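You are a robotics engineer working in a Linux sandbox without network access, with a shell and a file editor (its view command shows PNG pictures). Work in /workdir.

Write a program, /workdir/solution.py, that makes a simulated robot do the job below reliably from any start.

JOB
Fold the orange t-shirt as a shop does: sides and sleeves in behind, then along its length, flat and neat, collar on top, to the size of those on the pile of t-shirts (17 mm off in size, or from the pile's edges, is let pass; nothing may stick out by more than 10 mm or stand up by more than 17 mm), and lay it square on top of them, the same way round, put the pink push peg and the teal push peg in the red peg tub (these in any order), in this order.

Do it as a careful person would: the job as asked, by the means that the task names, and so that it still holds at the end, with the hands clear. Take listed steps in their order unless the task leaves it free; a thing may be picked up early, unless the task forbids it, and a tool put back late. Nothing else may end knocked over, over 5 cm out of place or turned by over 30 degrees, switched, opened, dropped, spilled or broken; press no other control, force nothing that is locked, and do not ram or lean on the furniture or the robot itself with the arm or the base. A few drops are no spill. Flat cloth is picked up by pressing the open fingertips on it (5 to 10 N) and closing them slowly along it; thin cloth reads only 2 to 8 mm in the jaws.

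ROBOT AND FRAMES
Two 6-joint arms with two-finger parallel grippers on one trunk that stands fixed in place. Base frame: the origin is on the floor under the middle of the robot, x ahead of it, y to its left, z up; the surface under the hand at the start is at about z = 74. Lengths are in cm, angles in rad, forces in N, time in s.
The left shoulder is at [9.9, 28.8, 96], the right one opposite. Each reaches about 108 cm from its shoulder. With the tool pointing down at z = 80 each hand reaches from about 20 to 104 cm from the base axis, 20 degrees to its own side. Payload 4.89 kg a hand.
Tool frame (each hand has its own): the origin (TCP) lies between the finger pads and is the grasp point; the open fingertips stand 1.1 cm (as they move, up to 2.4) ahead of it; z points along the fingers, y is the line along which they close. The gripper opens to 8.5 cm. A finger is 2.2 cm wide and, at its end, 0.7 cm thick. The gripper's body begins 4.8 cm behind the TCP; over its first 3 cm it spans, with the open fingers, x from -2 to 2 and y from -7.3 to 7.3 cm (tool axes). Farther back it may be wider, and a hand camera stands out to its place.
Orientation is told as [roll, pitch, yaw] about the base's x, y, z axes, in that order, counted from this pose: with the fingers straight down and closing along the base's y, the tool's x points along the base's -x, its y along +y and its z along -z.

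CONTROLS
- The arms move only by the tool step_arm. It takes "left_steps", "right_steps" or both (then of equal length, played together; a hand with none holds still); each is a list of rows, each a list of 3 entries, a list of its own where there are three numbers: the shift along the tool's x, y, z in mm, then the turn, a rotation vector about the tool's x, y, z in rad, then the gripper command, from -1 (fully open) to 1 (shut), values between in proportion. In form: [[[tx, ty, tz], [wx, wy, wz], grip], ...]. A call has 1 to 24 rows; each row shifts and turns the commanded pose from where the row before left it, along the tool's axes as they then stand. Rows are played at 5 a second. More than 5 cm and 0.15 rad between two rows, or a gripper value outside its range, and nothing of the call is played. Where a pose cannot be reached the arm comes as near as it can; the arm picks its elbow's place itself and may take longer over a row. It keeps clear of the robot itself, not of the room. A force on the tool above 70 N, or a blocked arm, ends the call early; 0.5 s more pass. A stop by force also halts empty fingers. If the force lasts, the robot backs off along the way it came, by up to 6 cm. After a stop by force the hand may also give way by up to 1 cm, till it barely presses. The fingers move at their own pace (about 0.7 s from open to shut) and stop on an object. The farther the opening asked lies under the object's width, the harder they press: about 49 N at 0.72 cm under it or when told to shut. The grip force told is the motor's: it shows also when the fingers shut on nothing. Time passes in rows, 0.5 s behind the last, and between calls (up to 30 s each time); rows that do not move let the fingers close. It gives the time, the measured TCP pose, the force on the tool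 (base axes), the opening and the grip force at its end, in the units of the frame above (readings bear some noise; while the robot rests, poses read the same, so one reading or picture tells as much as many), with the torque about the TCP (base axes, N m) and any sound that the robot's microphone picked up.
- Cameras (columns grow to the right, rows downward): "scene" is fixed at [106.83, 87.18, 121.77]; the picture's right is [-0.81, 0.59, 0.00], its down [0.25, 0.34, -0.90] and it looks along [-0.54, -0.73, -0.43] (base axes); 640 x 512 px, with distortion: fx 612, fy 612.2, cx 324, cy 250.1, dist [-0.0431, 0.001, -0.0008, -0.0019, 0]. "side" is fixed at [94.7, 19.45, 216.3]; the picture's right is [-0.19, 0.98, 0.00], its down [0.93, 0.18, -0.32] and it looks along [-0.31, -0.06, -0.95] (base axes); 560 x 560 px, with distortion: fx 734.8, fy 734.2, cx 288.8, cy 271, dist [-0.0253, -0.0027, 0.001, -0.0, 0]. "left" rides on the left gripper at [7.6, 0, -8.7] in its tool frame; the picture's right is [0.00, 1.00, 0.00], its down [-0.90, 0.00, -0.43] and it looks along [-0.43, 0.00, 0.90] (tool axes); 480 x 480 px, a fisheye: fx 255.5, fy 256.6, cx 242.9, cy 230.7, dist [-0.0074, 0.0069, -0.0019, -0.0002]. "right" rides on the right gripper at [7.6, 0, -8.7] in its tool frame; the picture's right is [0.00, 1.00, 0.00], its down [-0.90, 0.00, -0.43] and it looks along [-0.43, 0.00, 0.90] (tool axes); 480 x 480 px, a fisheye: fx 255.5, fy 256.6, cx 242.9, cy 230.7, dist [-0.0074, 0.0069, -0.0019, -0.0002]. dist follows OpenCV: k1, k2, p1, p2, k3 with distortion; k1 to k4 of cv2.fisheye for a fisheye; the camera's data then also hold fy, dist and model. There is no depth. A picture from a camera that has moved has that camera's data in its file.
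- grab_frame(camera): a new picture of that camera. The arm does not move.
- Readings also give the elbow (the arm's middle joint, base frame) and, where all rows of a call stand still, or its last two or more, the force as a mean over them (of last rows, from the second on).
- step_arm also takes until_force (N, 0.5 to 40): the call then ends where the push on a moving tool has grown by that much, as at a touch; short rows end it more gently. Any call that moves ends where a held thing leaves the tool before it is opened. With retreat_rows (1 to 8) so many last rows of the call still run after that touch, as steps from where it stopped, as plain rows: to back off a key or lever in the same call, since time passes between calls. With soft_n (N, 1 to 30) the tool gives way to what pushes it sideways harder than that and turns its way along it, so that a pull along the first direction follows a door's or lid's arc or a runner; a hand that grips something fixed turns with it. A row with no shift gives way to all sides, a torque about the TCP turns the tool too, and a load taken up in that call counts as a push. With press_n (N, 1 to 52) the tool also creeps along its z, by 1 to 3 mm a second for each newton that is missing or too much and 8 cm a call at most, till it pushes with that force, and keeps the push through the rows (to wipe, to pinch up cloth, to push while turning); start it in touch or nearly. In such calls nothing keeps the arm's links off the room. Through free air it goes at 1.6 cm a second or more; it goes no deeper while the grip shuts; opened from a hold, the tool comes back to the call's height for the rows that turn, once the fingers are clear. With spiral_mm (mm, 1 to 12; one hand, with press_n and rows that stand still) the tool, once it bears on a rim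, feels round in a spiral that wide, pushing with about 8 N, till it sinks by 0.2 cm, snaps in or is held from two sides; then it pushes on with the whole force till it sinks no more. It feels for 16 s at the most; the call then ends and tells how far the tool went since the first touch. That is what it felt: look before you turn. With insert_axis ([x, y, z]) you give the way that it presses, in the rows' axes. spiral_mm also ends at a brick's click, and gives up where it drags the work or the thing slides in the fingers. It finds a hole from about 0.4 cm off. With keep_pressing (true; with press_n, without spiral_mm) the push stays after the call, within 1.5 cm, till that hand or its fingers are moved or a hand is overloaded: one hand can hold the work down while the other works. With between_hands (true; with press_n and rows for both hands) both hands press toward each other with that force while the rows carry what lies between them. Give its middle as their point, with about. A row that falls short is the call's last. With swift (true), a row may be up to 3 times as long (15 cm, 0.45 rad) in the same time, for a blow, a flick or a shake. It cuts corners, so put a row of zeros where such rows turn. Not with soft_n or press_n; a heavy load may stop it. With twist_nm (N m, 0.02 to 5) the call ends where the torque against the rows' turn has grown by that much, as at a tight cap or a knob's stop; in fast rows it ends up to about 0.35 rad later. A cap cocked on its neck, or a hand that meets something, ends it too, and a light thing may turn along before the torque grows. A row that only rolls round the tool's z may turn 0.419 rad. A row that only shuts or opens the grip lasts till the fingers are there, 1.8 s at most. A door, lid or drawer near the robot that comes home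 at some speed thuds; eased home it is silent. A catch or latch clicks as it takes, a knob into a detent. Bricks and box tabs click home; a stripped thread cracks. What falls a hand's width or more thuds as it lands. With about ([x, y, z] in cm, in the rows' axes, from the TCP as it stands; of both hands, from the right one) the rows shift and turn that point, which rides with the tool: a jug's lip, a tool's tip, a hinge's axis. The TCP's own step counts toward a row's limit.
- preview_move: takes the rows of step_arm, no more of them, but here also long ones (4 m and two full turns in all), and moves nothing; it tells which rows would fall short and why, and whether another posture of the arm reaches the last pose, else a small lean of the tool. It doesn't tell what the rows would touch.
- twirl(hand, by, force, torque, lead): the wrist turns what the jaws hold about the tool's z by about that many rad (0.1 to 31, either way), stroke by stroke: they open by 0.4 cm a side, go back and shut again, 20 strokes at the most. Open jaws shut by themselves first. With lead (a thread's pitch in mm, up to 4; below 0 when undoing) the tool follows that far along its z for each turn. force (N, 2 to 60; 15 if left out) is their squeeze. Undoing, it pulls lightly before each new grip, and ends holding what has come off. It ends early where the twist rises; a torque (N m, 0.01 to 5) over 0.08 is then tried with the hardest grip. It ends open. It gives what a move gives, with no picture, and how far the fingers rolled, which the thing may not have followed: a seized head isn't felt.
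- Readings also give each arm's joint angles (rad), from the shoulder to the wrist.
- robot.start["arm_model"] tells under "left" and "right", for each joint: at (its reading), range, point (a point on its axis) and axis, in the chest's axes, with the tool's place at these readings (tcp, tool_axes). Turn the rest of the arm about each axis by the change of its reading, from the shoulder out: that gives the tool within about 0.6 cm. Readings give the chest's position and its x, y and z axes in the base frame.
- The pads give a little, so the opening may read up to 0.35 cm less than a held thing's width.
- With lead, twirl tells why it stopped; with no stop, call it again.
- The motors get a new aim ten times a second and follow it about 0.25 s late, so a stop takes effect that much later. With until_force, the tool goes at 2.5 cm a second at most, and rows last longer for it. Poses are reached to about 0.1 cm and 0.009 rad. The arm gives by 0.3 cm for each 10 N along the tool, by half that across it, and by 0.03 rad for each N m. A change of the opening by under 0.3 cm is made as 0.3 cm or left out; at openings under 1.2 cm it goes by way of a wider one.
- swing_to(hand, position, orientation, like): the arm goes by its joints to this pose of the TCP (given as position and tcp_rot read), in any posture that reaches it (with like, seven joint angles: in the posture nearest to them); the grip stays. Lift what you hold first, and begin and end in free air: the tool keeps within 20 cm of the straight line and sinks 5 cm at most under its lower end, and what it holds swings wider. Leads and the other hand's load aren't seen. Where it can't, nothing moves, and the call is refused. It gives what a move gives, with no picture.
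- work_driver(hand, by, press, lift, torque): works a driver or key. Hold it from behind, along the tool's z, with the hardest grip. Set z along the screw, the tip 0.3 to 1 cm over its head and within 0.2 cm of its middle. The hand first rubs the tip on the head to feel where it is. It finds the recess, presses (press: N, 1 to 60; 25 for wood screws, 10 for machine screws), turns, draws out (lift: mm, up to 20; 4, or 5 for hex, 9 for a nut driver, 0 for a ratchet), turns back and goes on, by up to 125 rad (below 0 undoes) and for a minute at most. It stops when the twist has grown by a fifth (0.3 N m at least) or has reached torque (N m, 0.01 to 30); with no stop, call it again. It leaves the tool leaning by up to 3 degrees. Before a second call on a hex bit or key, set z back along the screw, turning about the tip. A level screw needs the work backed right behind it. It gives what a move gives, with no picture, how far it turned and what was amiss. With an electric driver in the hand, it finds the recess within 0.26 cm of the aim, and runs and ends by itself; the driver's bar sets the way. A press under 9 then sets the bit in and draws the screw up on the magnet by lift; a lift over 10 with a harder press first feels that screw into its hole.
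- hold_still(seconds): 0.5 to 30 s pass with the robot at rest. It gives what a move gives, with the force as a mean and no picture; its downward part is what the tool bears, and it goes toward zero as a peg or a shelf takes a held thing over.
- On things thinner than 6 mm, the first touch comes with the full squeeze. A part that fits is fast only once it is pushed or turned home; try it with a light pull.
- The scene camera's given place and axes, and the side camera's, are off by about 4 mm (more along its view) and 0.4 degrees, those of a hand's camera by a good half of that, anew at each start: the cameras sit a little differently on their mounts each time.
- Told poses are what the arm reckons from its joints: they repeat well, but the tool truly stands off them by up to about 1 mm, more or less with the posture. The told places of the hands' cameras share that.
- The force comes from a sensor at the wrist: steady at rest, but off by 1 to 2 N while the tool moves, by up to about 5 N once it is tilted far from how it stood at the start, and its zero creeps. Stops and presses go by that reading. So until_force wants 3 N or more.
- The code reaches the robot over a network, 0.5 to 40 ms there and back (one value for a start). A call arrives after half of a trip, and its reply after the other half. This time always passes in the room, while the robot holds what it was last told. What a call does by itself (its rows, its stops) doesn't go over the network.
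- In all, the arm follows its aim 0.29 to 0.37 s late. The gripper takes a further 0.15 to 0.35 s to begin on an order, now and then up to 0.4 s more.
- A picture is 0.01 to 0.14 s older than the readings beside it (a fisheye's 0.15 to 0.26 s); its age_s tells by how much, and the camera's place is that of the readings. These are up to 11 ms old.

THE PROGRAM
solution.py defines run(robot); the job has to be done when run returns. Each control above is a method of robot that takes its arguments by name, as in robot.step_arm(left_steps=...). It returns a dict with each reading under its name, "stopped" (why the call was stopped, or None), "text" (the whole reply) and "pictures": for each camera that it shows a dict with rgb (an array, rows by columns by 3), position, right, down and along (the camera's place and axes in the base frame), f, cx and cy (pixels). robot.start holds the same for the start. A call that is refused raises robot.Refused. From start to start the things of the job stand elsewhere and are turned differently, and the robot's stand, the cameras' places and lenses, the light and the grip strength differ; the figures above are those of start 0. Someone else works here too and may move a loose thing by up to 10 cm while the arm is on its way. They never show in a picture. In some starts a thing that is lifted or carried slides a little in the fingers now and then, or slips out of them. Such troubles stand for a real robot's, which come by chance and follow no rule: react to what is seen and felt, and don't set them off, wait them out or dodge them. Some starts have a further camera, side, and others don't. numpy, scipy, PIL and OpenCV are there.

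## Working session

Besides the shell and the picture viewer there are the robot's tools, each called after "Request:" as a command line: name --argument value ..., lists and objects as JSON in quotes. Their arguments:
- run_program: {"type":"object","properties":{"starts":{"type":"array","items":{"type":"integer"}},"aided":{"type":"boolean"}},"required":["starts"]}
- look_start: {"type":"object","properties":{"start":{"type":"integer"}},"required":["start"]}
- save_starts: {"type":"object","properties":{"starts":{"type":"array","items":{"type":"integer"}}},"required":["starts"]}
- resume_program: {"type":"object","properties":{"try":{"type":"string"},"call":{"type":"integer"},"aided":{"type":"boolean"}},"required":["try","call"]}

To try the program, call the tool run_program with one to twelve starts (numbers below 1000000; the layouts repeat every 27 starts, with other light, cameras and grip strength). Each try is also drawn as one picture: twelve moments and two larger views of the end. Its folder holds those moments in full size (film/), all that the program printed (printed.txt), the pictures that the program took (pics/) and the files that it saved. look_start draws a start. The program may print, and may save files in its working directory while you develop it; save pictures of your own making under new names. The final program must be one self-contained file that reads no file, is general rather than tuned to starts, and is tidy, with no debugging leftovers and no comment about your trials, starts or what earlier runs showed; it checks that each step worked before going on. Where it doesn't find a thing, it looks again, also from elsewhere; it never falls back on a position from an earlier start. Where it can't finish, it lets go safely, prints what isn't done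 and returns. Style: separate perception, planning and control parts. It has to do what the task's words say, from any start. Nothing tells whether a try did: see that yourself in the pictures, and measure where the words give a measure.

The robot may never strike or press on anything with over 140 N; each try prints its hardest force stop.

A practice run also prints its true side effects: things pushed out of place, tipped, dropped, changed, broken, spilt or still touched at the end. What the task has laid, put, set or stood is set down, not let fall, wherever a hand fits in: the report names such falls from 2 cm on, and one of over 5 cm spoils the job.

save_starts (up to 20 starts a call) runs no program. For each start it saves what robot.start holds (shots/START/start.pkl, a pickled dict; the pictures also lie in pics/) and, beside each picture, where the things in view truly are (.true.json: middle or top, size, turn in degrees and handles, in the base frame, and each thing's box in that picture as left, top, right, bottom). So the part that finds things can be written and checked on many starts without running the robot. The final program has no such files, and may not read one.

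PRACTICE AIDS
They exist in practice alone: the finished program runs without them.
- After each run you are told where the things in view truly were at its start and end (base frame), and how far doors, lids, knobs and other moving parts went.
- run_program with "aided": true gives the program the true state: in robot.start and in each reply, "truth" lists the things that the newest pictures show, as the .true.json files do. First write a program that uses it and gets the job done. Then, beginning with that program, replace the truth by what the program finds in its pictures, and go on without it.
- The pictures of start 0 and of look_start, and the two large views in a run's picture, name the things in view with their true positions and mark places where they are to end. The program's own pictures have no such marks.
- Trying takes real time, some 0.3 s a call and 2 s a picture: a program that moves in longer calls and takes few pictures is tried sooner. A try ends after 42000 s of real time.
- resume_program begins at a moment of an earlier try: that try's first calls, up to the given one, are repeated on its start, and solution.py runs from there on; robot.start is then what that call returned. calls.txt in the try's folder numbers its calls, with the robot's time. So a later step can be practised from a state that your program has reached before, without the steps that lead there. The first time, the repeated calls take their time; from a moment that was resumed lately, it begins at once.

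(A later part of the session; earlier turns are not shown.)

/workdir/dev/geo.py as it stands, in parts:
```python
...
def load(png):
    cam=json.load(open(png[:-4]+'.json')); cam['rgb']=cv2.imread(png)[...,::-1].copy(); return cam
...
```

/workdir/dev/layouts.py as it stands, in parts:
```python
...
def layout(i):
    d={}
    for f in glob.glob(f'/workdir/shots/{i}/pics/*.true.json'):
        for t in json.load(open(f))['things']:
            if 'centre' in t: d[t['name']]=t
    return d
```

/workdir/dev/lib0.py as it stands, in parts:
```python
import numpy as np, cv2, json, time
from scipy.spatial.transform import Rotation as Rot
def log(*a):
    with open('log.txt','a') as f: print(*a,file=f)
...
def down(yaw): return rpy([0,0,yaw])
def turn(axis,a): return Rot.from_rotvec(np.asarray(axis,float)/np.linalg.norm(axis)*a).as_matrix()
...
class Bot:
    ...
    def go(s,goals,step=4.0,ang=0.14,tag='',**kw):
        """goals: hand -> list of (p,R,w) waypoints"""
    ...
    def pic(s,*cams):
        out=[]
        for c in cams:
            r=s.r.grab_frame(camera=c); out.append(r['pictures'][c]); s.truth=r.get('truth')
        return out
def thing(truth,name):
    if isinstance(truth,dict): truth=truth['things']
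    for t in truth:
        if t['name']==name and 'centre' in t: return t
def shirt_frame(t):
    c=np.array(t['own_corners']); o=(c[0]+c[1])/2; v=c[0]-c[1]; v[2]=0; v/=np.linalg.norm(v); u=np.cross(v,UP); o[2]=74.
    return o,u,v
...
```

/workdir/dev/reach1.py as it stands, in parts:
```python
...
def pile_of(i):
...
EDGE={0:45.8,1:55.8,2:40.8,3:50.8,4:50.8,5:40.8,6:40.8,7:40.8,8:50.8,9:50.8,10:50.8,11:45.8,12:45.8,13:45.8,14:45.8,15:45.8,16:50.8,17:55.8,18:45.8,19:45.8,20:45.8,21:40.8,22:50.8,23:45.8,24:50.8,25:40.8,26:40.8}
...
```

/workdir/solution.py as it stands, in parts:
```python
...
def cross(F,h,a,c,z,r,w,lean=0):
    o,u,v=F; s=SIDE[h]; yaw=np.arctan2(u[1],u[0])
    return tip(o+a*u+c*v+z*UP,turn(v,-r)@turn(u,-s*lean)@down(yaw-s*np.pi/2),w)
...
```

View /workdir/view/a.jpg

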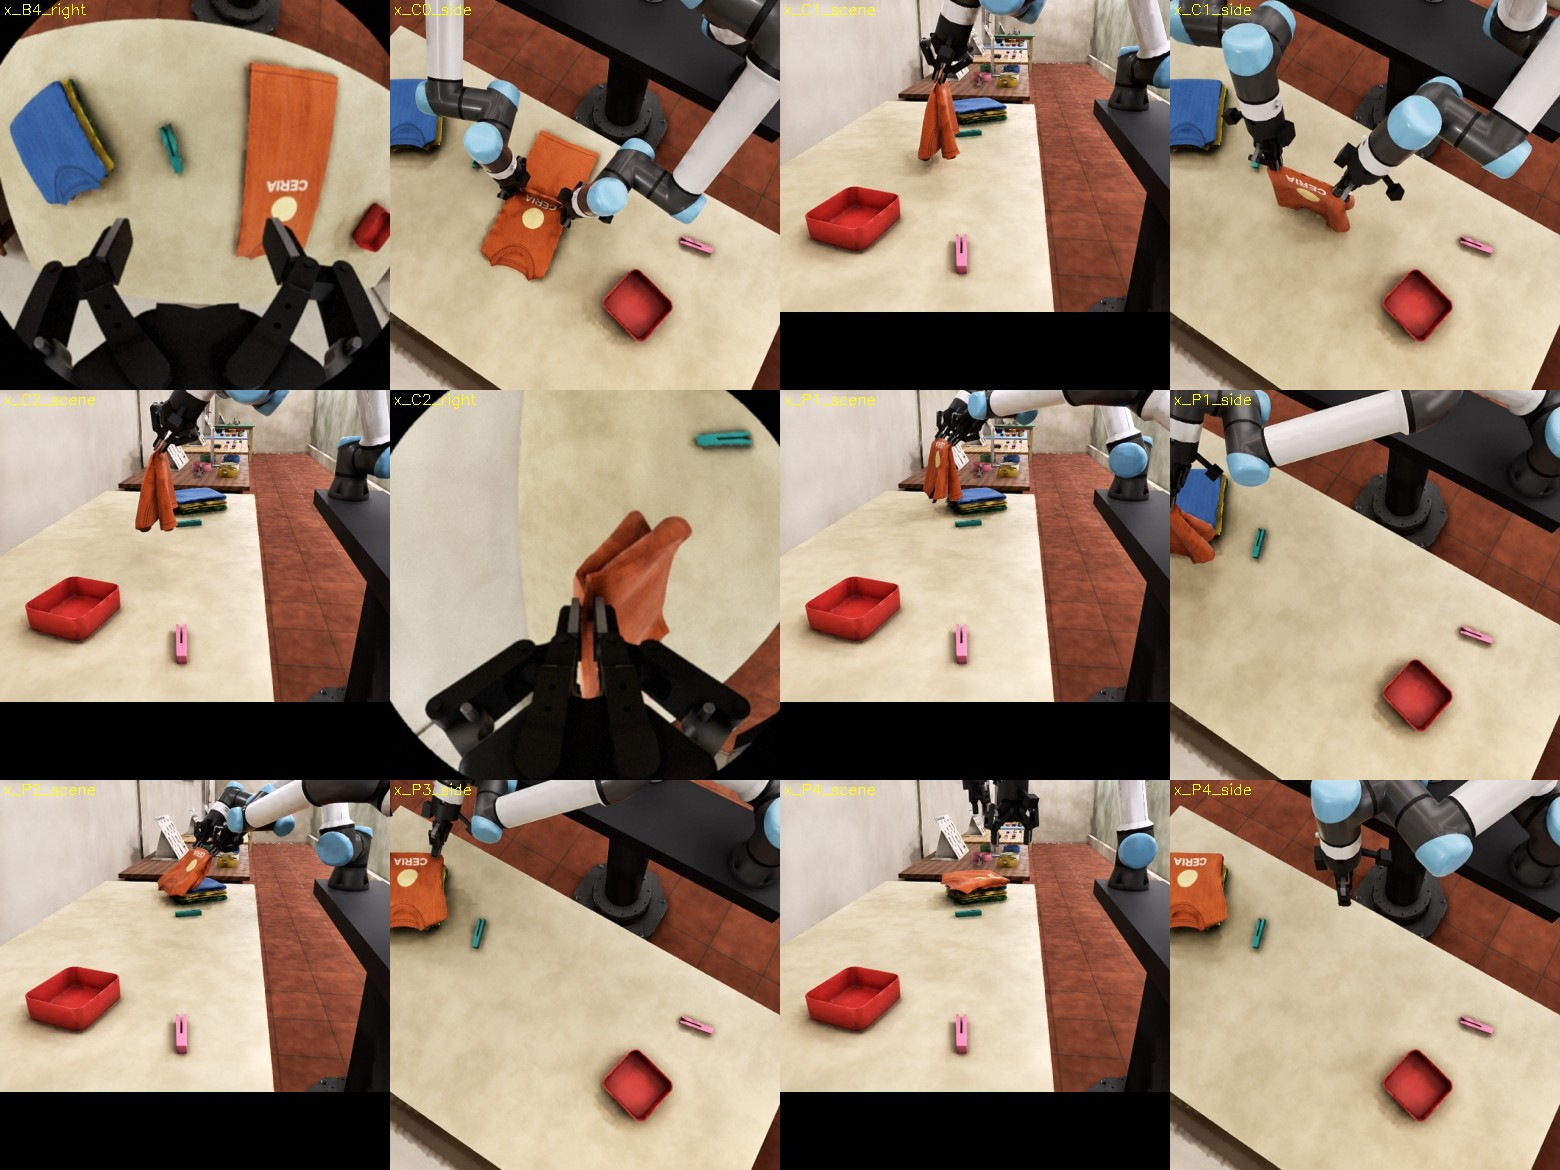

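```bash
cd /workdir; cat dev/layouts.py; sed -n 1,30p dev/reach1.py; python3 - <<'E'
import sys; sys.path.insert(0,'dev')
import numpy as np
from layouts import layout
from reach1 import pile_of,EDGE
from lib0 import *
for i in range(27):
    L=layout(i); c,y,_=pile_of(i); c=np.array(c); a=np.radians(y); u=np.array([np.cos(a),np.sin(a)]); v=np.array([-u[1],u[0]])
    o,su,sv=shirt_frame(L['orange t-shirt']) if 'own_corners' in L.get('orange t-shirt',{}) else (None,)*3
    p=c+4.5*u+7*v
    tp=L.get('teal push peg',{}).get('centre'); 
    print(i,'edge',EDGE[i],'pile',c.round(0),round(y),'dist %.0f'%np.hypot(*(p-[6,42])),'hem',None if o is None else o[:2].round(0),None if o is None else round(np.degrees(np.arctan2(su[1],su[0]))),'teal',tp and np.round(tp[:2]),'pink',np.round(L.get('pink push peg',{}).get('centre',[0,0])[:2]),'tub',np.round(L.get('red peg tub',{}).get('centre',[0,0])[:2]))
E
```

```text
import json,glob,pickle,numpy as np
def layout(i):
    d={}
    for f in glob.glob(f'/workdir/shots/{i}/pics/*.true.json'):
        for t in json.load(open(f))['things']:
            if 'centre' in t: d[t['name']]=t
    return d
import sys; sys.path.insert(0,'/workdir/dev')
from lib0 import *; from layouts import *; import geo
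def pile_of(i):
    b=layout(i).get('folded blue t-shirt')
    if b: return np.array(b['centre'][:2]),b['yaw']+90,''
    s=pickle.load(open(f'/workdir/shots/{i}/start.pkl','rb')); best=None
    for c in s['pictures'].values():
        im=geo.topview(c,(75,-40),0,30,79.8,.2).astype(float); m=((im[...,2]>1.5*im[...,0])&(im[...,2]>1.15*im[...,1])&(im[...,2]>60)).astype('u1')
        k,l,st,_=cv2.connectedComponentsWithStats(m)
        if k<2: continue
        j=1+np.argmax(st[1:,4]); (cx,cy),(w,h),an=cv2.minAreaRect(np.argwhere(l==j)[:,::-1].astype('f4')); e=abs(w*h*.04-410)
        if best is None or e<best[0]: best=(e,np.array([105-cy*.2,-10-cx*.2]),-((an+45)%90-45))
    return best[1],best[2],'~'
EDGE={0:45.8,1:55.8,2:40.8,3:50.8,4:50.8,5:40.8,6:40.8,7:40.8,8:50.8,9:50.8,10:50.8,11:45.8,12:45.8,13:45.8,14:45.8,15:45.8,16:50.8,17:55.8,18:45.8,19:45.8,20:45.8,21:40.8,22:50.8,23:45.8,24:50.8,25:40.8,26:40.8}
if __name__=='__main__':
  for i in range(27):
    c,yaw,f=pile_of(i); y=np.radians(yaw); u=np.array([np.cos(y),np.sin(y),0]); v=np.cross(UP,u); o=np.array([*c,80.2])-11.45*u
    res=[]
    for lean,r in((.3,.6),(.45,.7),(.45,.9)):
      for ph in range(0,60,2):
        p=np.radians(ph); d=-np.cos(p)*u-np.sin(p)*v; ax=np.cross(UP,d); hinge=o+21*u+9*v; worst=0
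        for th in np.radians([90,70,45,20,0]):
            M=turn(ax,-th); q=hinge+M@(o+1.5*u+6.8*v-hinge)+UP*1.5*np.cos(th)-d*2*np.sin(th)
            R=M@turn(v,-(r+th))@turn(u,-lean)@down(y-np.pi/2)
            worst=max(worst,stretch('left',*tip(q,R,0)[:2]))
        if worst<80.5: break
      res.append(ph)
    L=layout(i); o,u,v=shirt_frame(L['orange t-shirt']); sy=np.arctan2(u[1],u[0]); out=[]
    for h,sg in SIDE.items():
        for back,sh,D in ((0,0,14),(max(0,o[0]-16.6*abs(u[1])-EDGE[i]-1.5),2.5,16.5)):
0 edge 45.8 pile [ 73. -40.] 31 dist 99 hem [50.  2.] 7 teal [ 52. -25.] pink [55. 39.] tub [72. 47.]
1 edge 55.8 pile [ 83. -41.] -8 dist 113 hem [60. -7.] 9 teal [ 63. -50.] pink [60. 28.] tub [75. 28.]
2 edge 40.8 pile [ 73. -50.] -24 dist 115 hem [ 46. -16.] 4 teal [ 51. -43.] pink [53. 24.] tub [73. 32.]
3 edge 50.8 pile [ 79. -32.] -19 dist 105 hem [56.  2.] 7 teal [ 58. -23.] pink [62. 38.] tub [78. 46.]
4 edge 50.8 pile [ 83. -46.] -15 dist 117 hem [ 62. -13.] 10 teal [ 61. -40.] pink [70. 17.] tub [76. 36.]
5 edge 40.8 pile [ 66. -40.] 30 dist 95 hem [46.  2.] 7 teal [ 65. -17.] pink [56. 49.] tub [78. 42.]
6 edge 40.8 pile [ 66. -49.] 10 dist 105 hem [ 47. -17.] 13 teal [ 47. -52.] pink [54. 38.] tub [76. 30.]
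7 edge 40.8 pile [ 73. -47.] 20 dist 106 hem [50. -8.] 10 teal [ 48. -33.] pink [50. 42.] tub [56. 25.]
8 edge 50.8 pile [ 87. -34.] 7 dist 109 hem [56.  2.] 7 teal [ 62. -28.] pink [62. 38.] tub [77. 45.]
9 edge 50.8 pile [ 77. -47.] 8 dist 111 hem [58. -4.] 9 teal [ 67. -23.] pink [63. 42.] tub [78. 38.]
10 edge 50.8 pile [ 73. -41.] -9 dist 105 hem [57.  5.] -1 teal [ 54. -29.] pink [65. 48.] tub [81. 46.]
11 edge 45.8 pile [ 72. -52.] -5 dist 113 hem [ 54. -15.] 10 teal [ 52. -46.] pink [53. 36.] tub [61. 16.]
12 edge 45.8 pile [ 84. -29.] 11 dist 103 hem [49. 10.] 5 teal [ 57. -21.] pink [60. 60.] tub [57. 39.]
13 edge 45.8 pile [ 77. -43.] 31 dist 105 hem [51. -3.] 7 teal [ 58. -38.] pink [65. 23.] tub [74. 41.]
14 edge 45.8 pile [ 81. -48.] 7 dist 114 hem [52.  4.] 7 teal [ 64. -23.] pink [64. 55.] tub [0 0]
15 edge 45.8 pile [ 71. -39.] -11 dist 103 hem [51.  2.] 7 teal [ 54. -20.] pink [62. 31.] tub [80. 47.]
16 edge 50.8 pile [ 79. -34.] -18 dist 107 hem [57. 10.] 6 teal [ 68. -17.] pink [64. 56.] tub [0 0]
17 edge 55.8 pile [ 74. -36.] -2 dist 102 hem [61.  7.] 7 teal [ 66. -19.] pink [66. 52.] tub [77. 46.]
18 edge 45.8 pile [ 70. -48.] 8 dist 106 hem [51. -8.] 7 teal [ 68. -26.] pink [59. 26.] tub [77. 36.]
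19 edge 45.8 pile [ 79. -36.] 3 dist 105 hem [55. -3.] 11 teal [ 57. -42.] pink [51. 44.] tub [67. 40.]
20 edge 45.8 pile [ 70. -34.] -1 dist 97 hem [57.  3.] 4 teal [ 48. -26.] pink [56. 46.] tub [79. 42.]
21 edge 40.8 pile [ 70. -43.] -20 dist 107 hem [44. -1.] 8 teal [ 56. -23.] pink [48. 27.] tub [63. 36.]
22 edge 50.8 pile [ 82. -40.] 16 dist 107 hem [57. -3.] 2 teal [ 59. -43.] pink [58. 31.] tub [79. 43.]
23 edge 45.8 pile [ 75. -31.] -13 dist 100 hem [51. 10.] 5 teal [ 61. -17.] pink [55. 45.] tub [74. 49.]
24 edge 50.8 pile [ 91. -51.] 14 dist 122 hem [ 60. -10.] 9 teal [ 61. -52.] pink [66. 21.] tub [74. 36.]
25 edge 40.8 pile [ 69. -42.] -3 dist 103 hem [48. -2.] 9 teal [ 48. -38.] pink [65. 44.] tub [60. 26.]
26 edge 40.8 pile [ 68. -56.] 13 dist 111 hem [ 48. -15.] 4 teal [ 50. -45.] pink [48. 28.] tub [70. 29.]
```

```bash
cd /workdir; cat > dev/e6.py <<'E'
def pile(b):
    b.pic('right'); out=[thing(b.truth,'folded %s t-shirt'%c) for c in('blue','yellow','green')]; log(out); p=out[0]
    y=np.radians(p['yaw']+90); u=np.array([np.cos(y),np.sin(y),0]); return np.array([*p['centre'][:2],74.]),u,np.cross(UP,u)
def push(b,c,d,half,dist,tilt,z,cam=1,step=1.):
    yaw=np.arctan2(-cam*d[1],-cam*d[0]); R=turn(np.cross(UP,d),-tilt)@down(yaw)
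    P=lambda a,h:(c+a*d+(z+h)*UP-1.1*R[:,2],R,8.5)
    b.go({'right':[P(-half-4,16),P(-half-3,0)]},step=4.5,tag='above')
    for k in range(3):
        b.go({'right':P(-half-1+dist*(k+1)/3,0)},step=step,tag='push'); b.pic('right','scene','side'); log([thing(b.truth,'folded %s t-shirt'%c) for c in('blue','yellow','green')])
    b.go({'right':[P(-half-4+dist,0),P(-half-5+dist,18)]},step=4.5,tag='off')
def run(robot):
    b=Bot(robot); x=robot.start['left_position'][0]
    look=lambda:b.go({'right':(np.array([80,-42,106.]),down(0),8.5)},step=4.8)
    look(); c,u,v=pile(b)
    push(b,c,v,9.45,10,.45,1.0,cam=1); look(); c,u,v=pile(b)
    push(b,c,-v,9.45,10,.45,1.0,cam=-1); look(); c,u,v=pile(b)
E
cat dev/lib0.py dev/e6.py > solution.py; sed -i 's/^import numpy as np, cv2, json, time/import numpy as np, cv2, json, time/' solution.py; python3 dev/fake.py 24 14
```

```text
24 t 26 [(5, 88.6), (7, 85.2), (8, 82.4), (10, 80.7), (11, 84.4), (14, 83.5)]
14 t 27 []
```

Request:
run_program --starts '[24,14]' --aided true

```text
start 24: the program ran to its end; ended at 28 s after 34 calls; force stops 4, the hardest at 88 N; side effects: kaos pile was pushed out of place; picture: runs/009_start24/film.png
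truly, at the start (base frame, cm): orange t-shirt middle [82.5, -6.8, 74.2], its own corners (two of the hem, then the upper outer ends) [[57.0, 6.0, 74.2], [62.3, -26.9, 74.2], [97.8, -29.9, 74.3], [89.8, 19.9, 74.3]], the middle of its top edge [102.5, -3.6, 74.2], 100% lying open; pink push peg middle [66.0, 20.9, 74.8], turned -38.0 degrees; red peg tub top [74.3, 35.6, 74.4], turned -85.0 degrees; teal push peg middle [60.8, -52.0, 74.8], turned -127.0 degrees; red peg tub middle [74.3, 35.6, 76.5], turned -85.0 degrees
truly, at the end (base frame, cm): orange t-shirt middle [82.5, -6.8, 74.2], its own corners (two of the hem, then the upper outer ends) [[57.0, 6.0, 74.2], [62.3, -26.9, 74.2], [97.8, -29.9, 74.3], [89.8, 19.9, 74.3]], the middle of its top edge [102.5, -3.6, 74.2], 100% lying open; pink push peg middle [66.0, 20.9, 74.8], turned -38.0 degrees; red peg tub top [74.3, 35.6, 74.4], turned -85.0 degrees; teal push peg middle [60.8, -52.0, 74.8], turned -127.0 degrees; folded blue t-shirt middle [92.7, -58.0, 79.2], turned -82.0 degrees; folded yellow t-shirt middle [93.1, -56.4, 77.1], turned -81.0 degrees; folded green t-shirt middle [92.6, -56.6, 75.0], turned -82.0 degrees; red peg tub middle [74.3, 35.6, 76.5], turned -85.0 degrees

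start 14: the program ran to its end; ended at 29 s after 34 calls; force stops 0; side effects: none; picture: runs/009_start14/film.png
truly, at the start (base frame, cm): orange t-shirt middle [74.7, 6.5, 74.2], its own corners (two of the hem, then the upper outer ends) [[49.7, 20.2, 74.2], [53.8, -12.9, 74.2], [89.2, -17.2, 74.3], [83.0, 32.9, 74.3]], the middle of its top edge [94.8, 8.9, 74.2], 100% lying open; pink push peg middle [63.6, 54.6, 74.8], turned -40.0 degrees; red peg tub top [79.2, 46.5, 74.4], turned -83.0 degrees; teal push peg middle [64.3, -22.6, 74.8], turned 164.0 degrees
truly, at the end (base frame, cm): orange t-shirt middle [74.7, 6.5, 74.2], its own corners (two of the hem, then the upper outer ends) [[49.7, 20.2, 74.2], [53.8, -12.9, 74.2], [89.2, -17.2, 74.3], [83.0, 32.9, 74.3]], the middle of its top edge [94.8, 8.9, 74.2], 100% lying open; pink push peg middle [63.6, 54.6, 74.8], turned -40.0 degrees; red peg tub top [79.2, 46.5, 74.4], turned -83.0 degrees; teal push peg middle [64.3, -22.6, 74.8], turned 164.0 degrees; folded blue t-shirt middle [80.5, -43.4, 79.2], turned -78.0 degrees; folded yellow t-shirt middle [81.0, -42.3, 77.1], turned -77.0 degrees; folded green t-shirt middle [80.6, -42.3, 75.0], turned -79.0 degrees
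```

```bash
cd /workdir; for s in 14 24; do echo == $s; python3 - <<E
import re,ast
for l in open('runs/009_start$s/log.txt'):
    if l[0]=='[': print('   ',[(t['centre'],t['yaw']) if t else None for t in ast.literal_eval(l)])
    else: print(l.split('|')[0],l.split('|')[-1].strip())
E
done
```

```text
== 14
 t=2.5   r [80.0, -41.96, 106.05] [0.004, 0.002, 0.0] F[-0.5, -0.6, 1.4] w8.51 g0
    [([79.7, -42.1, 79.2], -82.0), ([80.3, -41.0, 77.1], -81.0), ([79.9, -41.7, 75.0], -83.0)]
above t=6.2   r [81.49, -54.98, 76.06] [0.005, 0.445, -1.426] F[-0.3, -1.1, 1.7] w8.51 g0
push t=8.0   r [80.82, -49.71, 76.14] [-0.002, 0.452, -1.43] F[-0.9, -4.8, 5.7] w8.56 g1
    [([78.9, -39.5, 79.2], -79.0), ([79.4, -38.4, 77.1], -78.0), ([79.1, -39.0, 75.0], -80.0)]
push t=9.6   r [80.34, -46.37, 76.11] [-0.007, 0.452, -1.436] F[-0.5, -5.7, 8.3] w8.65 g4
    [([78.6, -36.4, 79.2], -78.0), ([79.1, -35.3, 77.1], -77.0), ([78.8, -35.7, 75.0], -80.0)]
push t=11.1   r [79.84, -43.09, 76.05] [0.002, 0.45, -1.429] F[-1.0, -6.4, 9.2] w8.60 g1
    [([78.3, -33.3, 79.2], -76.0), ([78.8, -32.3, 77.1], -75.0), ([78.4, -32.4, 75.0], -78.0)]
off t=13.1   r [80.23, -46.69, 93.61] [0.007, 0.447, -1.431] F[-0.8, -1.0, -0.6] w8.51 g0
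 t=15.9   r [80.06, -41.96, 105.98] [-0.002, 0.005, 0.002] F[-1.2, -1.3, -0.4] w8.51 g0
    [([78.3, -33.3, 79.2], -76.0), ([78.8, -32.3, 77.1], -75.0), ([78.4, -32.4, 75.0], -78.0)]
above t=19.6   r [75.36, -20.79, 75.94] [0.002, -0.45, -1.328] F[0.3, -0.7, -0.5] w8.51 g0
push t=21.4   r [76.38, -25.89, 76.15] [0.004, -0.449, -1.326] F[-0.4, 1.5, 0.8] w8.51 g1
    [([78.9, -36.6, 79.2], -77.0), ([79.4, -35.6, 77.1], -76.0), ([79.0, -35.6, 75.0], -79.0)]
push t=23.0   r [77.35, -29.06, 76.07] [0.004, -0.454, -1.332] F[-0.1, 3.2, 3.3] w8.51 g1
    [([79.8, -39.9, 79.2], -78.0), ([80.3, -38.8, 77.1], -77.0), ([79.9, -38.8, 75.0], -79.0)]
push t=24.6   r [78.0, -32.48, 75.97] [0.002, -0.447, -1.33] F[-1.0, 2.2, 1.9] w8.51 g1
    [([80.5, -43.4, 79.2], -78.0), ([81.0, -42.3, 77.1], -77.0), ([80.6, -42.3, 75.0], -79.0)]
off t=26.6   r [77.3, -28.54, 93.88] [-0.007, -0.45, -1.324] F[0.2, -0.4, -0.6] w8.51 g0
 t=29.2   r [79.97, -41.98, 106.07] [0.006, 0.0, 0.004] F[-0.8, 0.7, 0.5] w8.51 g0
    [([80.5, -43.4, 79.2], -78.0), ([81.0, -42.3, 77.1], -77.0), ([80.6, -42.3, 75.0], -79.0)]
== 24
 t=2.1   r [80.02, -42.0, 106.04] [0.002, 0.001, 0.0] F[0.4, 0.2, 0.8] w8.51 g0
    [([90.6, -50.4, 79.2], -76.0), ([91.1, -49.5, 77.1], -75.0), ([90.7, -50.1, 75.0], -77.0)]
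above t=4.3   r [88.49, -55.52, 97.33] [0.077, 0.276, -0.794] F[-0.1, 0.4, 0.2] w8.51 g0
push t=9.4 stopped in row 22 (right hand): the force on the tool passed its limit at 72 N (the readings are from after the stop); the commanded pose is now the measured one  r [91.47, -57.53, 81.0] [0.009, 0.412, -1.264] F[-2.9, 3.3, 12.7] w8.65 g4
    [([90.6, -50.5, 78.9], -76.0), ([91.1, -49.5, 77.1], -75.0), ([90.8, -50.1, 75.0], -77.0)]
push t=11.1 stopped in row 6 (right hand): the force on the tool passed its limit at 88 N (the readings are from after the stop); the commanded pose is now the measured one  r [91.66, -56.76, 80.94] [-0.009, 0.389, -1.302] F[-0.2, -0.6, 11.5] w8.65 g4
    [([90.9, -49.8, 78.9], -78.0), ([91.4, -48.7, 77.1], -77.0), ([91.0, -49.4, 75.0], -79.0)]
push t=13.2 stopped in row 8 (right hand): the force on the tool passed its limit at 85 N (the readings are from after the stop); the commanded pose is now the measured one  r [91.5, -54.35, 81.04] [0.0, 0.4, -1.316] F[-1.7, 2.8, 11.4] w8.65 g4
    [([90.8, -47.4, 80.0], -79.0), ([91.3, -46.2, 77.5], -77.0), ([90.8, -46.6, 75.0], -80.0)]
off t=14.3 stopped in row 3 (right hand): the force on the tool passed its limit at 83 N (the readings are from after the stop); the commanded pose is now the measured one  r [91.7, -54.69, 80.89] [0.0, 0.415, -1.316] F[-4.2, 0.9, 13.5] w8.68 g5
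 t=15.3 stopped in row 3 (right hand): the held thing left the tool; the commanded pose is now the measured one  r [89.43, -52.16, 85.35] [0.061, 0.342, -1.033] F[-0.1, -0.6, 0.6] w8.51 g0
    [([91.0, -47.6, 79.2], -79.0), ([91.4, -46.0, 77.1], -78.0), ([90.9, -46.6, 75.0], -80.0)]
above t=18.1   r [88.53, -34.87, 76.02] [0.002, -0.451, -1.379] F[1.1, -0.4, 0.1] w8.51 g0
push t=20.0   r [89.53, -40.12, 76.08] [0.004, -0.449, -1.379] F[0.2, 2.7, 2.3] w8.51 g1
    [([91.4, -51.3, 79.2], -82.0), ([91.8, -49.7, 77.1], -80.0), ([91.3, -50.0, 75.0], -82.0)]
push t=21.5   r [90.18, -43.35, 76.06] [-0.005, -0.452, -1.374] F[-0.6, 3.4, 3.7] w8.51 g0
    [([92.1, -54.6, 79.2], -82.0), ([92.5, -53.0, 77.1], -81.0), ([91.9, -53.2, 75.0], -82.0)]
push t=23.0   r [90.84, -46.71, 75.93] [0.005, -0.447, -1.387] F[-0.7, 3.7, 3.9] w8.51 g1
    [([92.7, -58.0, 79.2], -82.0), ([93.1, -56.4, 77.1], -81.0), ([92.6, -56.6, 75.0], -82.0)]
off t=25.1   r [90.09, -42.81, 93.9] [-0.009, -0.449, -1.372] F[0.0, 0.4, 0.0] w8.51 g0
 t=27.9   r [80.04, -42.03, 105.94] [0.002, -0.002, 0.0] F[0.3, -0.2, -0.2] w8.51 g0
    [([92.7, -58.0, 79.2], -82.0), ([93.1, -56.4, 77.1], -81.0), ([92.6, -56.6, 75.0], -82.0)]
```

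View /workdir/runs/009_start14/film.png

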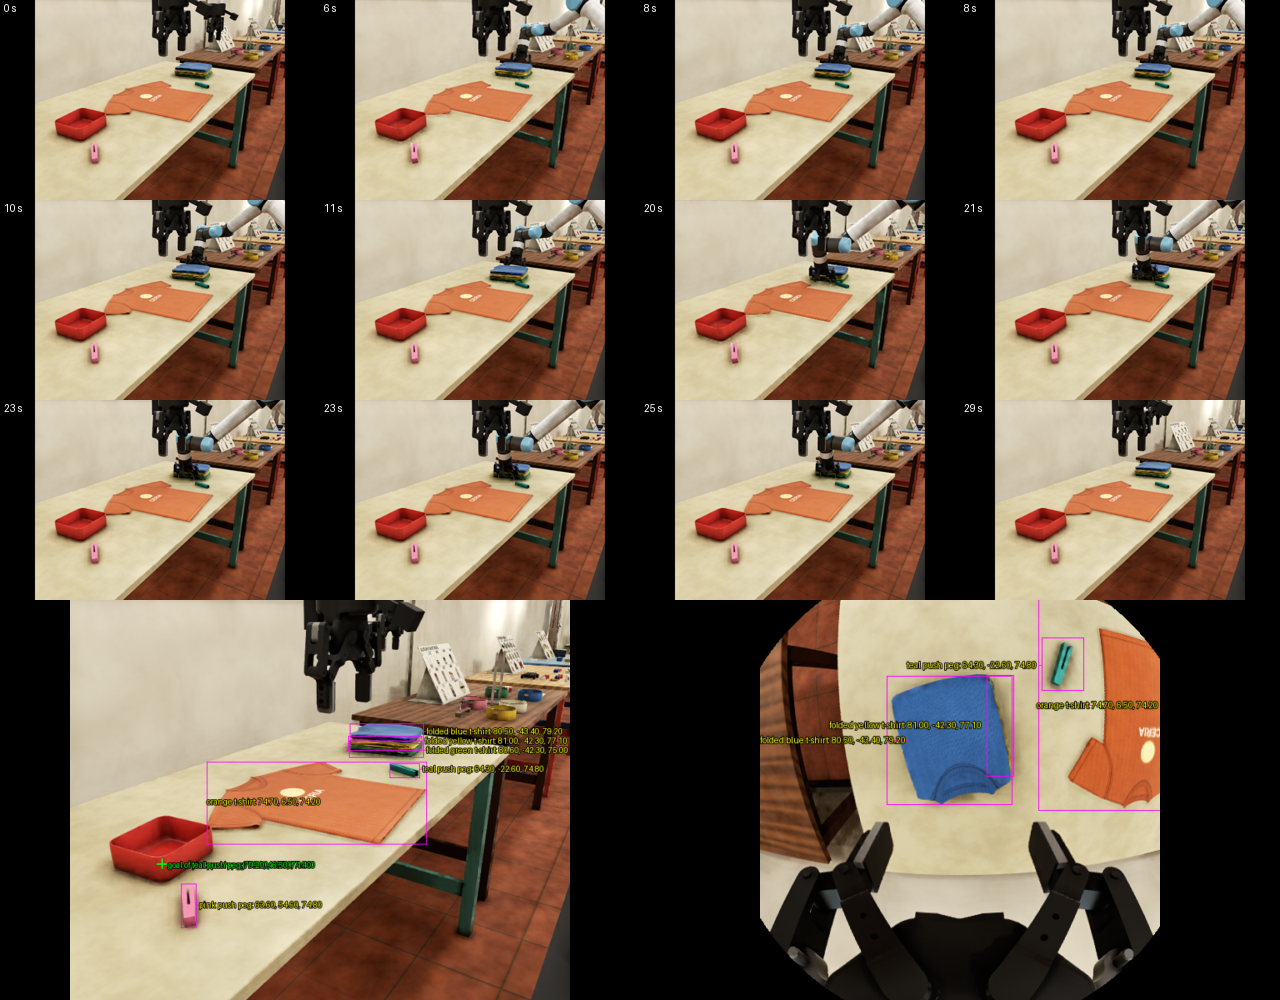

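Request:
save_starts --starts '[32,59,86,113,140,47,74,27,50,52,42,34]'

```text
shots/32: start.pkl, pics/000_scene.true.json, pics/000_right.true.json, pics/000_left.true.json, pics/000_side.true.json
shots/59: start.pkl, pics/000_scene.true.json, pics/000_right.true.json, pics/000_left.true.json, pics/000_side.true.json
shots/86: start.pkl, pics/000_scene.true.json, pics/000_right.true.json, pics/000_left.true.json, pics/000_side.true.json
shots/113: start.pkl, pics/000_scene.true.json, pics/000_right.true.json, pics/000_left.true.json, pics/000_side.true.json
shots/140: start.pkl, pics/000_scene.true.json, pics/000_right.true.json, pics/000_left.true.json, pics/000_side.true.json
shots/47: start.pkl, pics/000_scene.true.json, pics/000_right.true.json, pics/000_left.true.json, pics/000_side.true.json
shots/74: start.pkl, pics/000_scene.true.json, pics/000_right.true.json, pics/000_left.true.json, pics/000_side.true.json
shots/27: start.pkl, pics/000_scene.true.json, pics/000_right.true.json, pics/000_left.true.json, pics/000_side.true.json
shots/50: start.pkl, pics/000_scene.true.json, pics/000_right.true.json, pics/000_left.true.json, pics/000_side.true.json
shots/52: start.pkl, pics/000_scene.true.json, pics/000_right.true.json, pics/000_left.true.json, pics/000_side.true.json
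shots/42: start.pkl, pics/000_scene.true.json, pics/000_right.true.json, pics/000_left.true.json, pics/000_side.true.json
shots/34: start.pkl, pics/000_scene.true.json, pics/000_right.true.json, pics/000_left.true.json, pics/000_side.true.json
```

```bash
cd /workdir; python3 - <<'E'
import sys,pickle; sys.path.insert(0,'dev')
from layouts import layout
for i in [5,32,59,86,113,140,20,47,74,0,27,23,50,25,52,15,42,7,34]:
    s=pickle.load(open(f'shots/{i}/start.pkl','rb')); L=layout(i)
    print(i,s['left_position'],[(k,round(c['f'],2)) for k,c in s['pictures'].items()],L['orange t-shirt']['centre'],L.get('folded blue t-shirt',{}).get('centre'),L.get('teal push peg',{}).get('centre'))
E
```

```text
5 [50.0, 42.87, 101.66] [('scene', 592.3), ('right', 255.5), ('left', 255.5), ('side', 531.7)] [68.6, 5.1, 74.2] [65.6, -40.3, 79.2] [64.8, -17.4, 74.8]
32 [51.12, 39.15, 107.05] [('scene', 637.5), ('right', 255.5), ('left', 255.5), ('side', 498.7)] [68.6, 5.1, 74.2] [65.6, -40.3, 79.2] [64.8, -17.4, 74.8]
59 [53.2, 34.74, 104.88] [('scene', 615.4), ('right', 255.5), ('left', 255.5), ('side', 502.4)] [68.6, 5.1, 74.2] [65.6, -40.3, 79.2] [64.8, -17.4, 74.8]
86 [55.79, 43.61, 102.86] [('scene', 559.6), ('right', 255.5), ('left', 255.5), ('side', 427.7)] [68.6, 5.1, 74.2] [65.6, -40.3, 79.2] [64.8, -17.4, 74.8]
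113 [55.69, 49.18, 101.01] [('scene', 607.9), ('right', 255.5), ('left', 255.5), ('side', 739.9)] [68.6, 5.1, 74.2] [65.6, -40.3, 79.2] [64.8, -17.4, 74.8]
140 [47.98, 43.23, 99.49] [('scene', 622.8), ('right', 255.5), ('left', 255.5), ('side', 494.8)] [68.6, 5.1, 74.2] [65.6, -40.3, 79.2] [64.8, -17.4, 74.8]
20 [60.79, 43.96, 106.11] [('scene', 494.7), ('right', 255.5), ('left', 255.5), ('side', 432.6)] [79.6, 4.4, 74.2] [70.1, -34.0, 79.2] [48.1, -26.5, 74.8]
47 [51.8, 44.99, 108.04] [('scene', 667.0), ('right', 255.5), ('left', 255.5), ('side', 710.6)] [79.6, 4.4, 74.2] [70.1, -34.0, 79.2] [48.1, -26.5, 74.8]
74 [53.82, 36.1, 103.51] [('scene', 643.3), ('right', 255.5), ('left', 255.5), ('side', 411.5)] [79.6, 4.4, 74.2] [70.1, -34.0, 79.2] [48.1, -26.5, 74.8]
0 [52.04, 41.65, 101.5] [('scene', 612.0), ('right', 255.5), ('left', 255.5), ('side', 734.8)] [72.7, 5.3, 74.2] None [51.9, -24.8, 74.8]
27 [62.31, 37.64, 100.97] [('scene', 667.0), ('right', 255.5), ('left', 255.5), ('side', 502.0)] [72.7, 5.3, 74.2] [73.6, -40.4, 79.2] [51.9, -24.8, 74.8]
23 [58.14, 41.87, 107.54] [('scene', 628.5), ('right', 255.5), ('left', 255.5), ('side', 525.2)] [74.3, 12.0, 74.2] None [61.0, -16.6, 74.8]
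50 [51.06, 42.17, 97.74] [('scene', 667.0), ('right', 255.5), ('left', 255.5), ('side', 742.4)] [74.3, 12.1, 74.2] None [61.0, -16.5, 74.8]
25 [66.87, 33.92, 99.7] [('scene', 576.6), ('right', 255.5), ('left', 255.5), ('side', 538.1)] [70.6, 2.0, 74.2] [68.7, -42.5, 79.2] [48.1, -37.8, 74.8]
52 [63.97, 37.31, 98.93] [('scene', 667.0), ('right', 255.5), ('left', 255.5), ('side', 460.1)] [70.6, 2.0, 74.2] [68.7, -42.5, 79.2] [48.1, -37.8, 74.8]
15 [62.72, 34.75, 107.67] [('scene', 575.9), ('right', 255.5), ('left', 255.5), ('side', 592.1)] [73.6, 5.1, 74.2] None [53.8, -20.4, 74.8]
42 [54.84, 45.11, 102.17] [('scene', 667.0), ('right', 255.5), ('left', 255.5), ('side', 693.4)] [73.6, 5.1, 74.2] [71.7, -39.3, 79.2] [53.8, -20.4, 74.8]
7 [51.73, 21.55, 102.18] [('scene', 575.5), ('right', 255.5), ('left', 255.5), ('side', 657.6)] [72.5, -3.7, 74.2] [72.8, -46.8, 79.2] [48.3, -32.7, 74.8]
34 [57.46, 23.65, 101.96] [('scene', 625.7), ('right', 255.5), ('left', 255.5), ('side', 518.0)] [72.5, -3.7, 74.2] [72.8, -46.8, 79.2] [48.3, -32.7, 74.8]
```

Request:
save_starts --starts '[167,194,221,248,275,302]'

```text
shots/167: start.pkl, pics/000_scene.true.json, pics/000_right.true.json, pics/000_left.true.json, pics/000_side.true.json
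shots/194: start.pkl, pics/000_scene.true.json, pics/000_right.true.json, pics/000_left.true.json, pics/000_side.true.json
shots/221: start.pkl, pics/000_scene.true.json, pics/000_right.true.json, pics/000_left.true.json, pics/000_side.true.json
shots/248: start.pkl, pics/000_scene.true.json, pics/000_right.true.json, pics/000_left.true.json, pics/000_side.true.json
shots/275: start.pkl, pics/000_scene.true.json, pics/000_right.true.json, pics/000_left.true.json, pics/000_side.true.json
shots/302: start.pkl, pics/000_scene.true.json, pics/000_right.true.json, pics/000_left.true.json, pics/000_side.true.json
```

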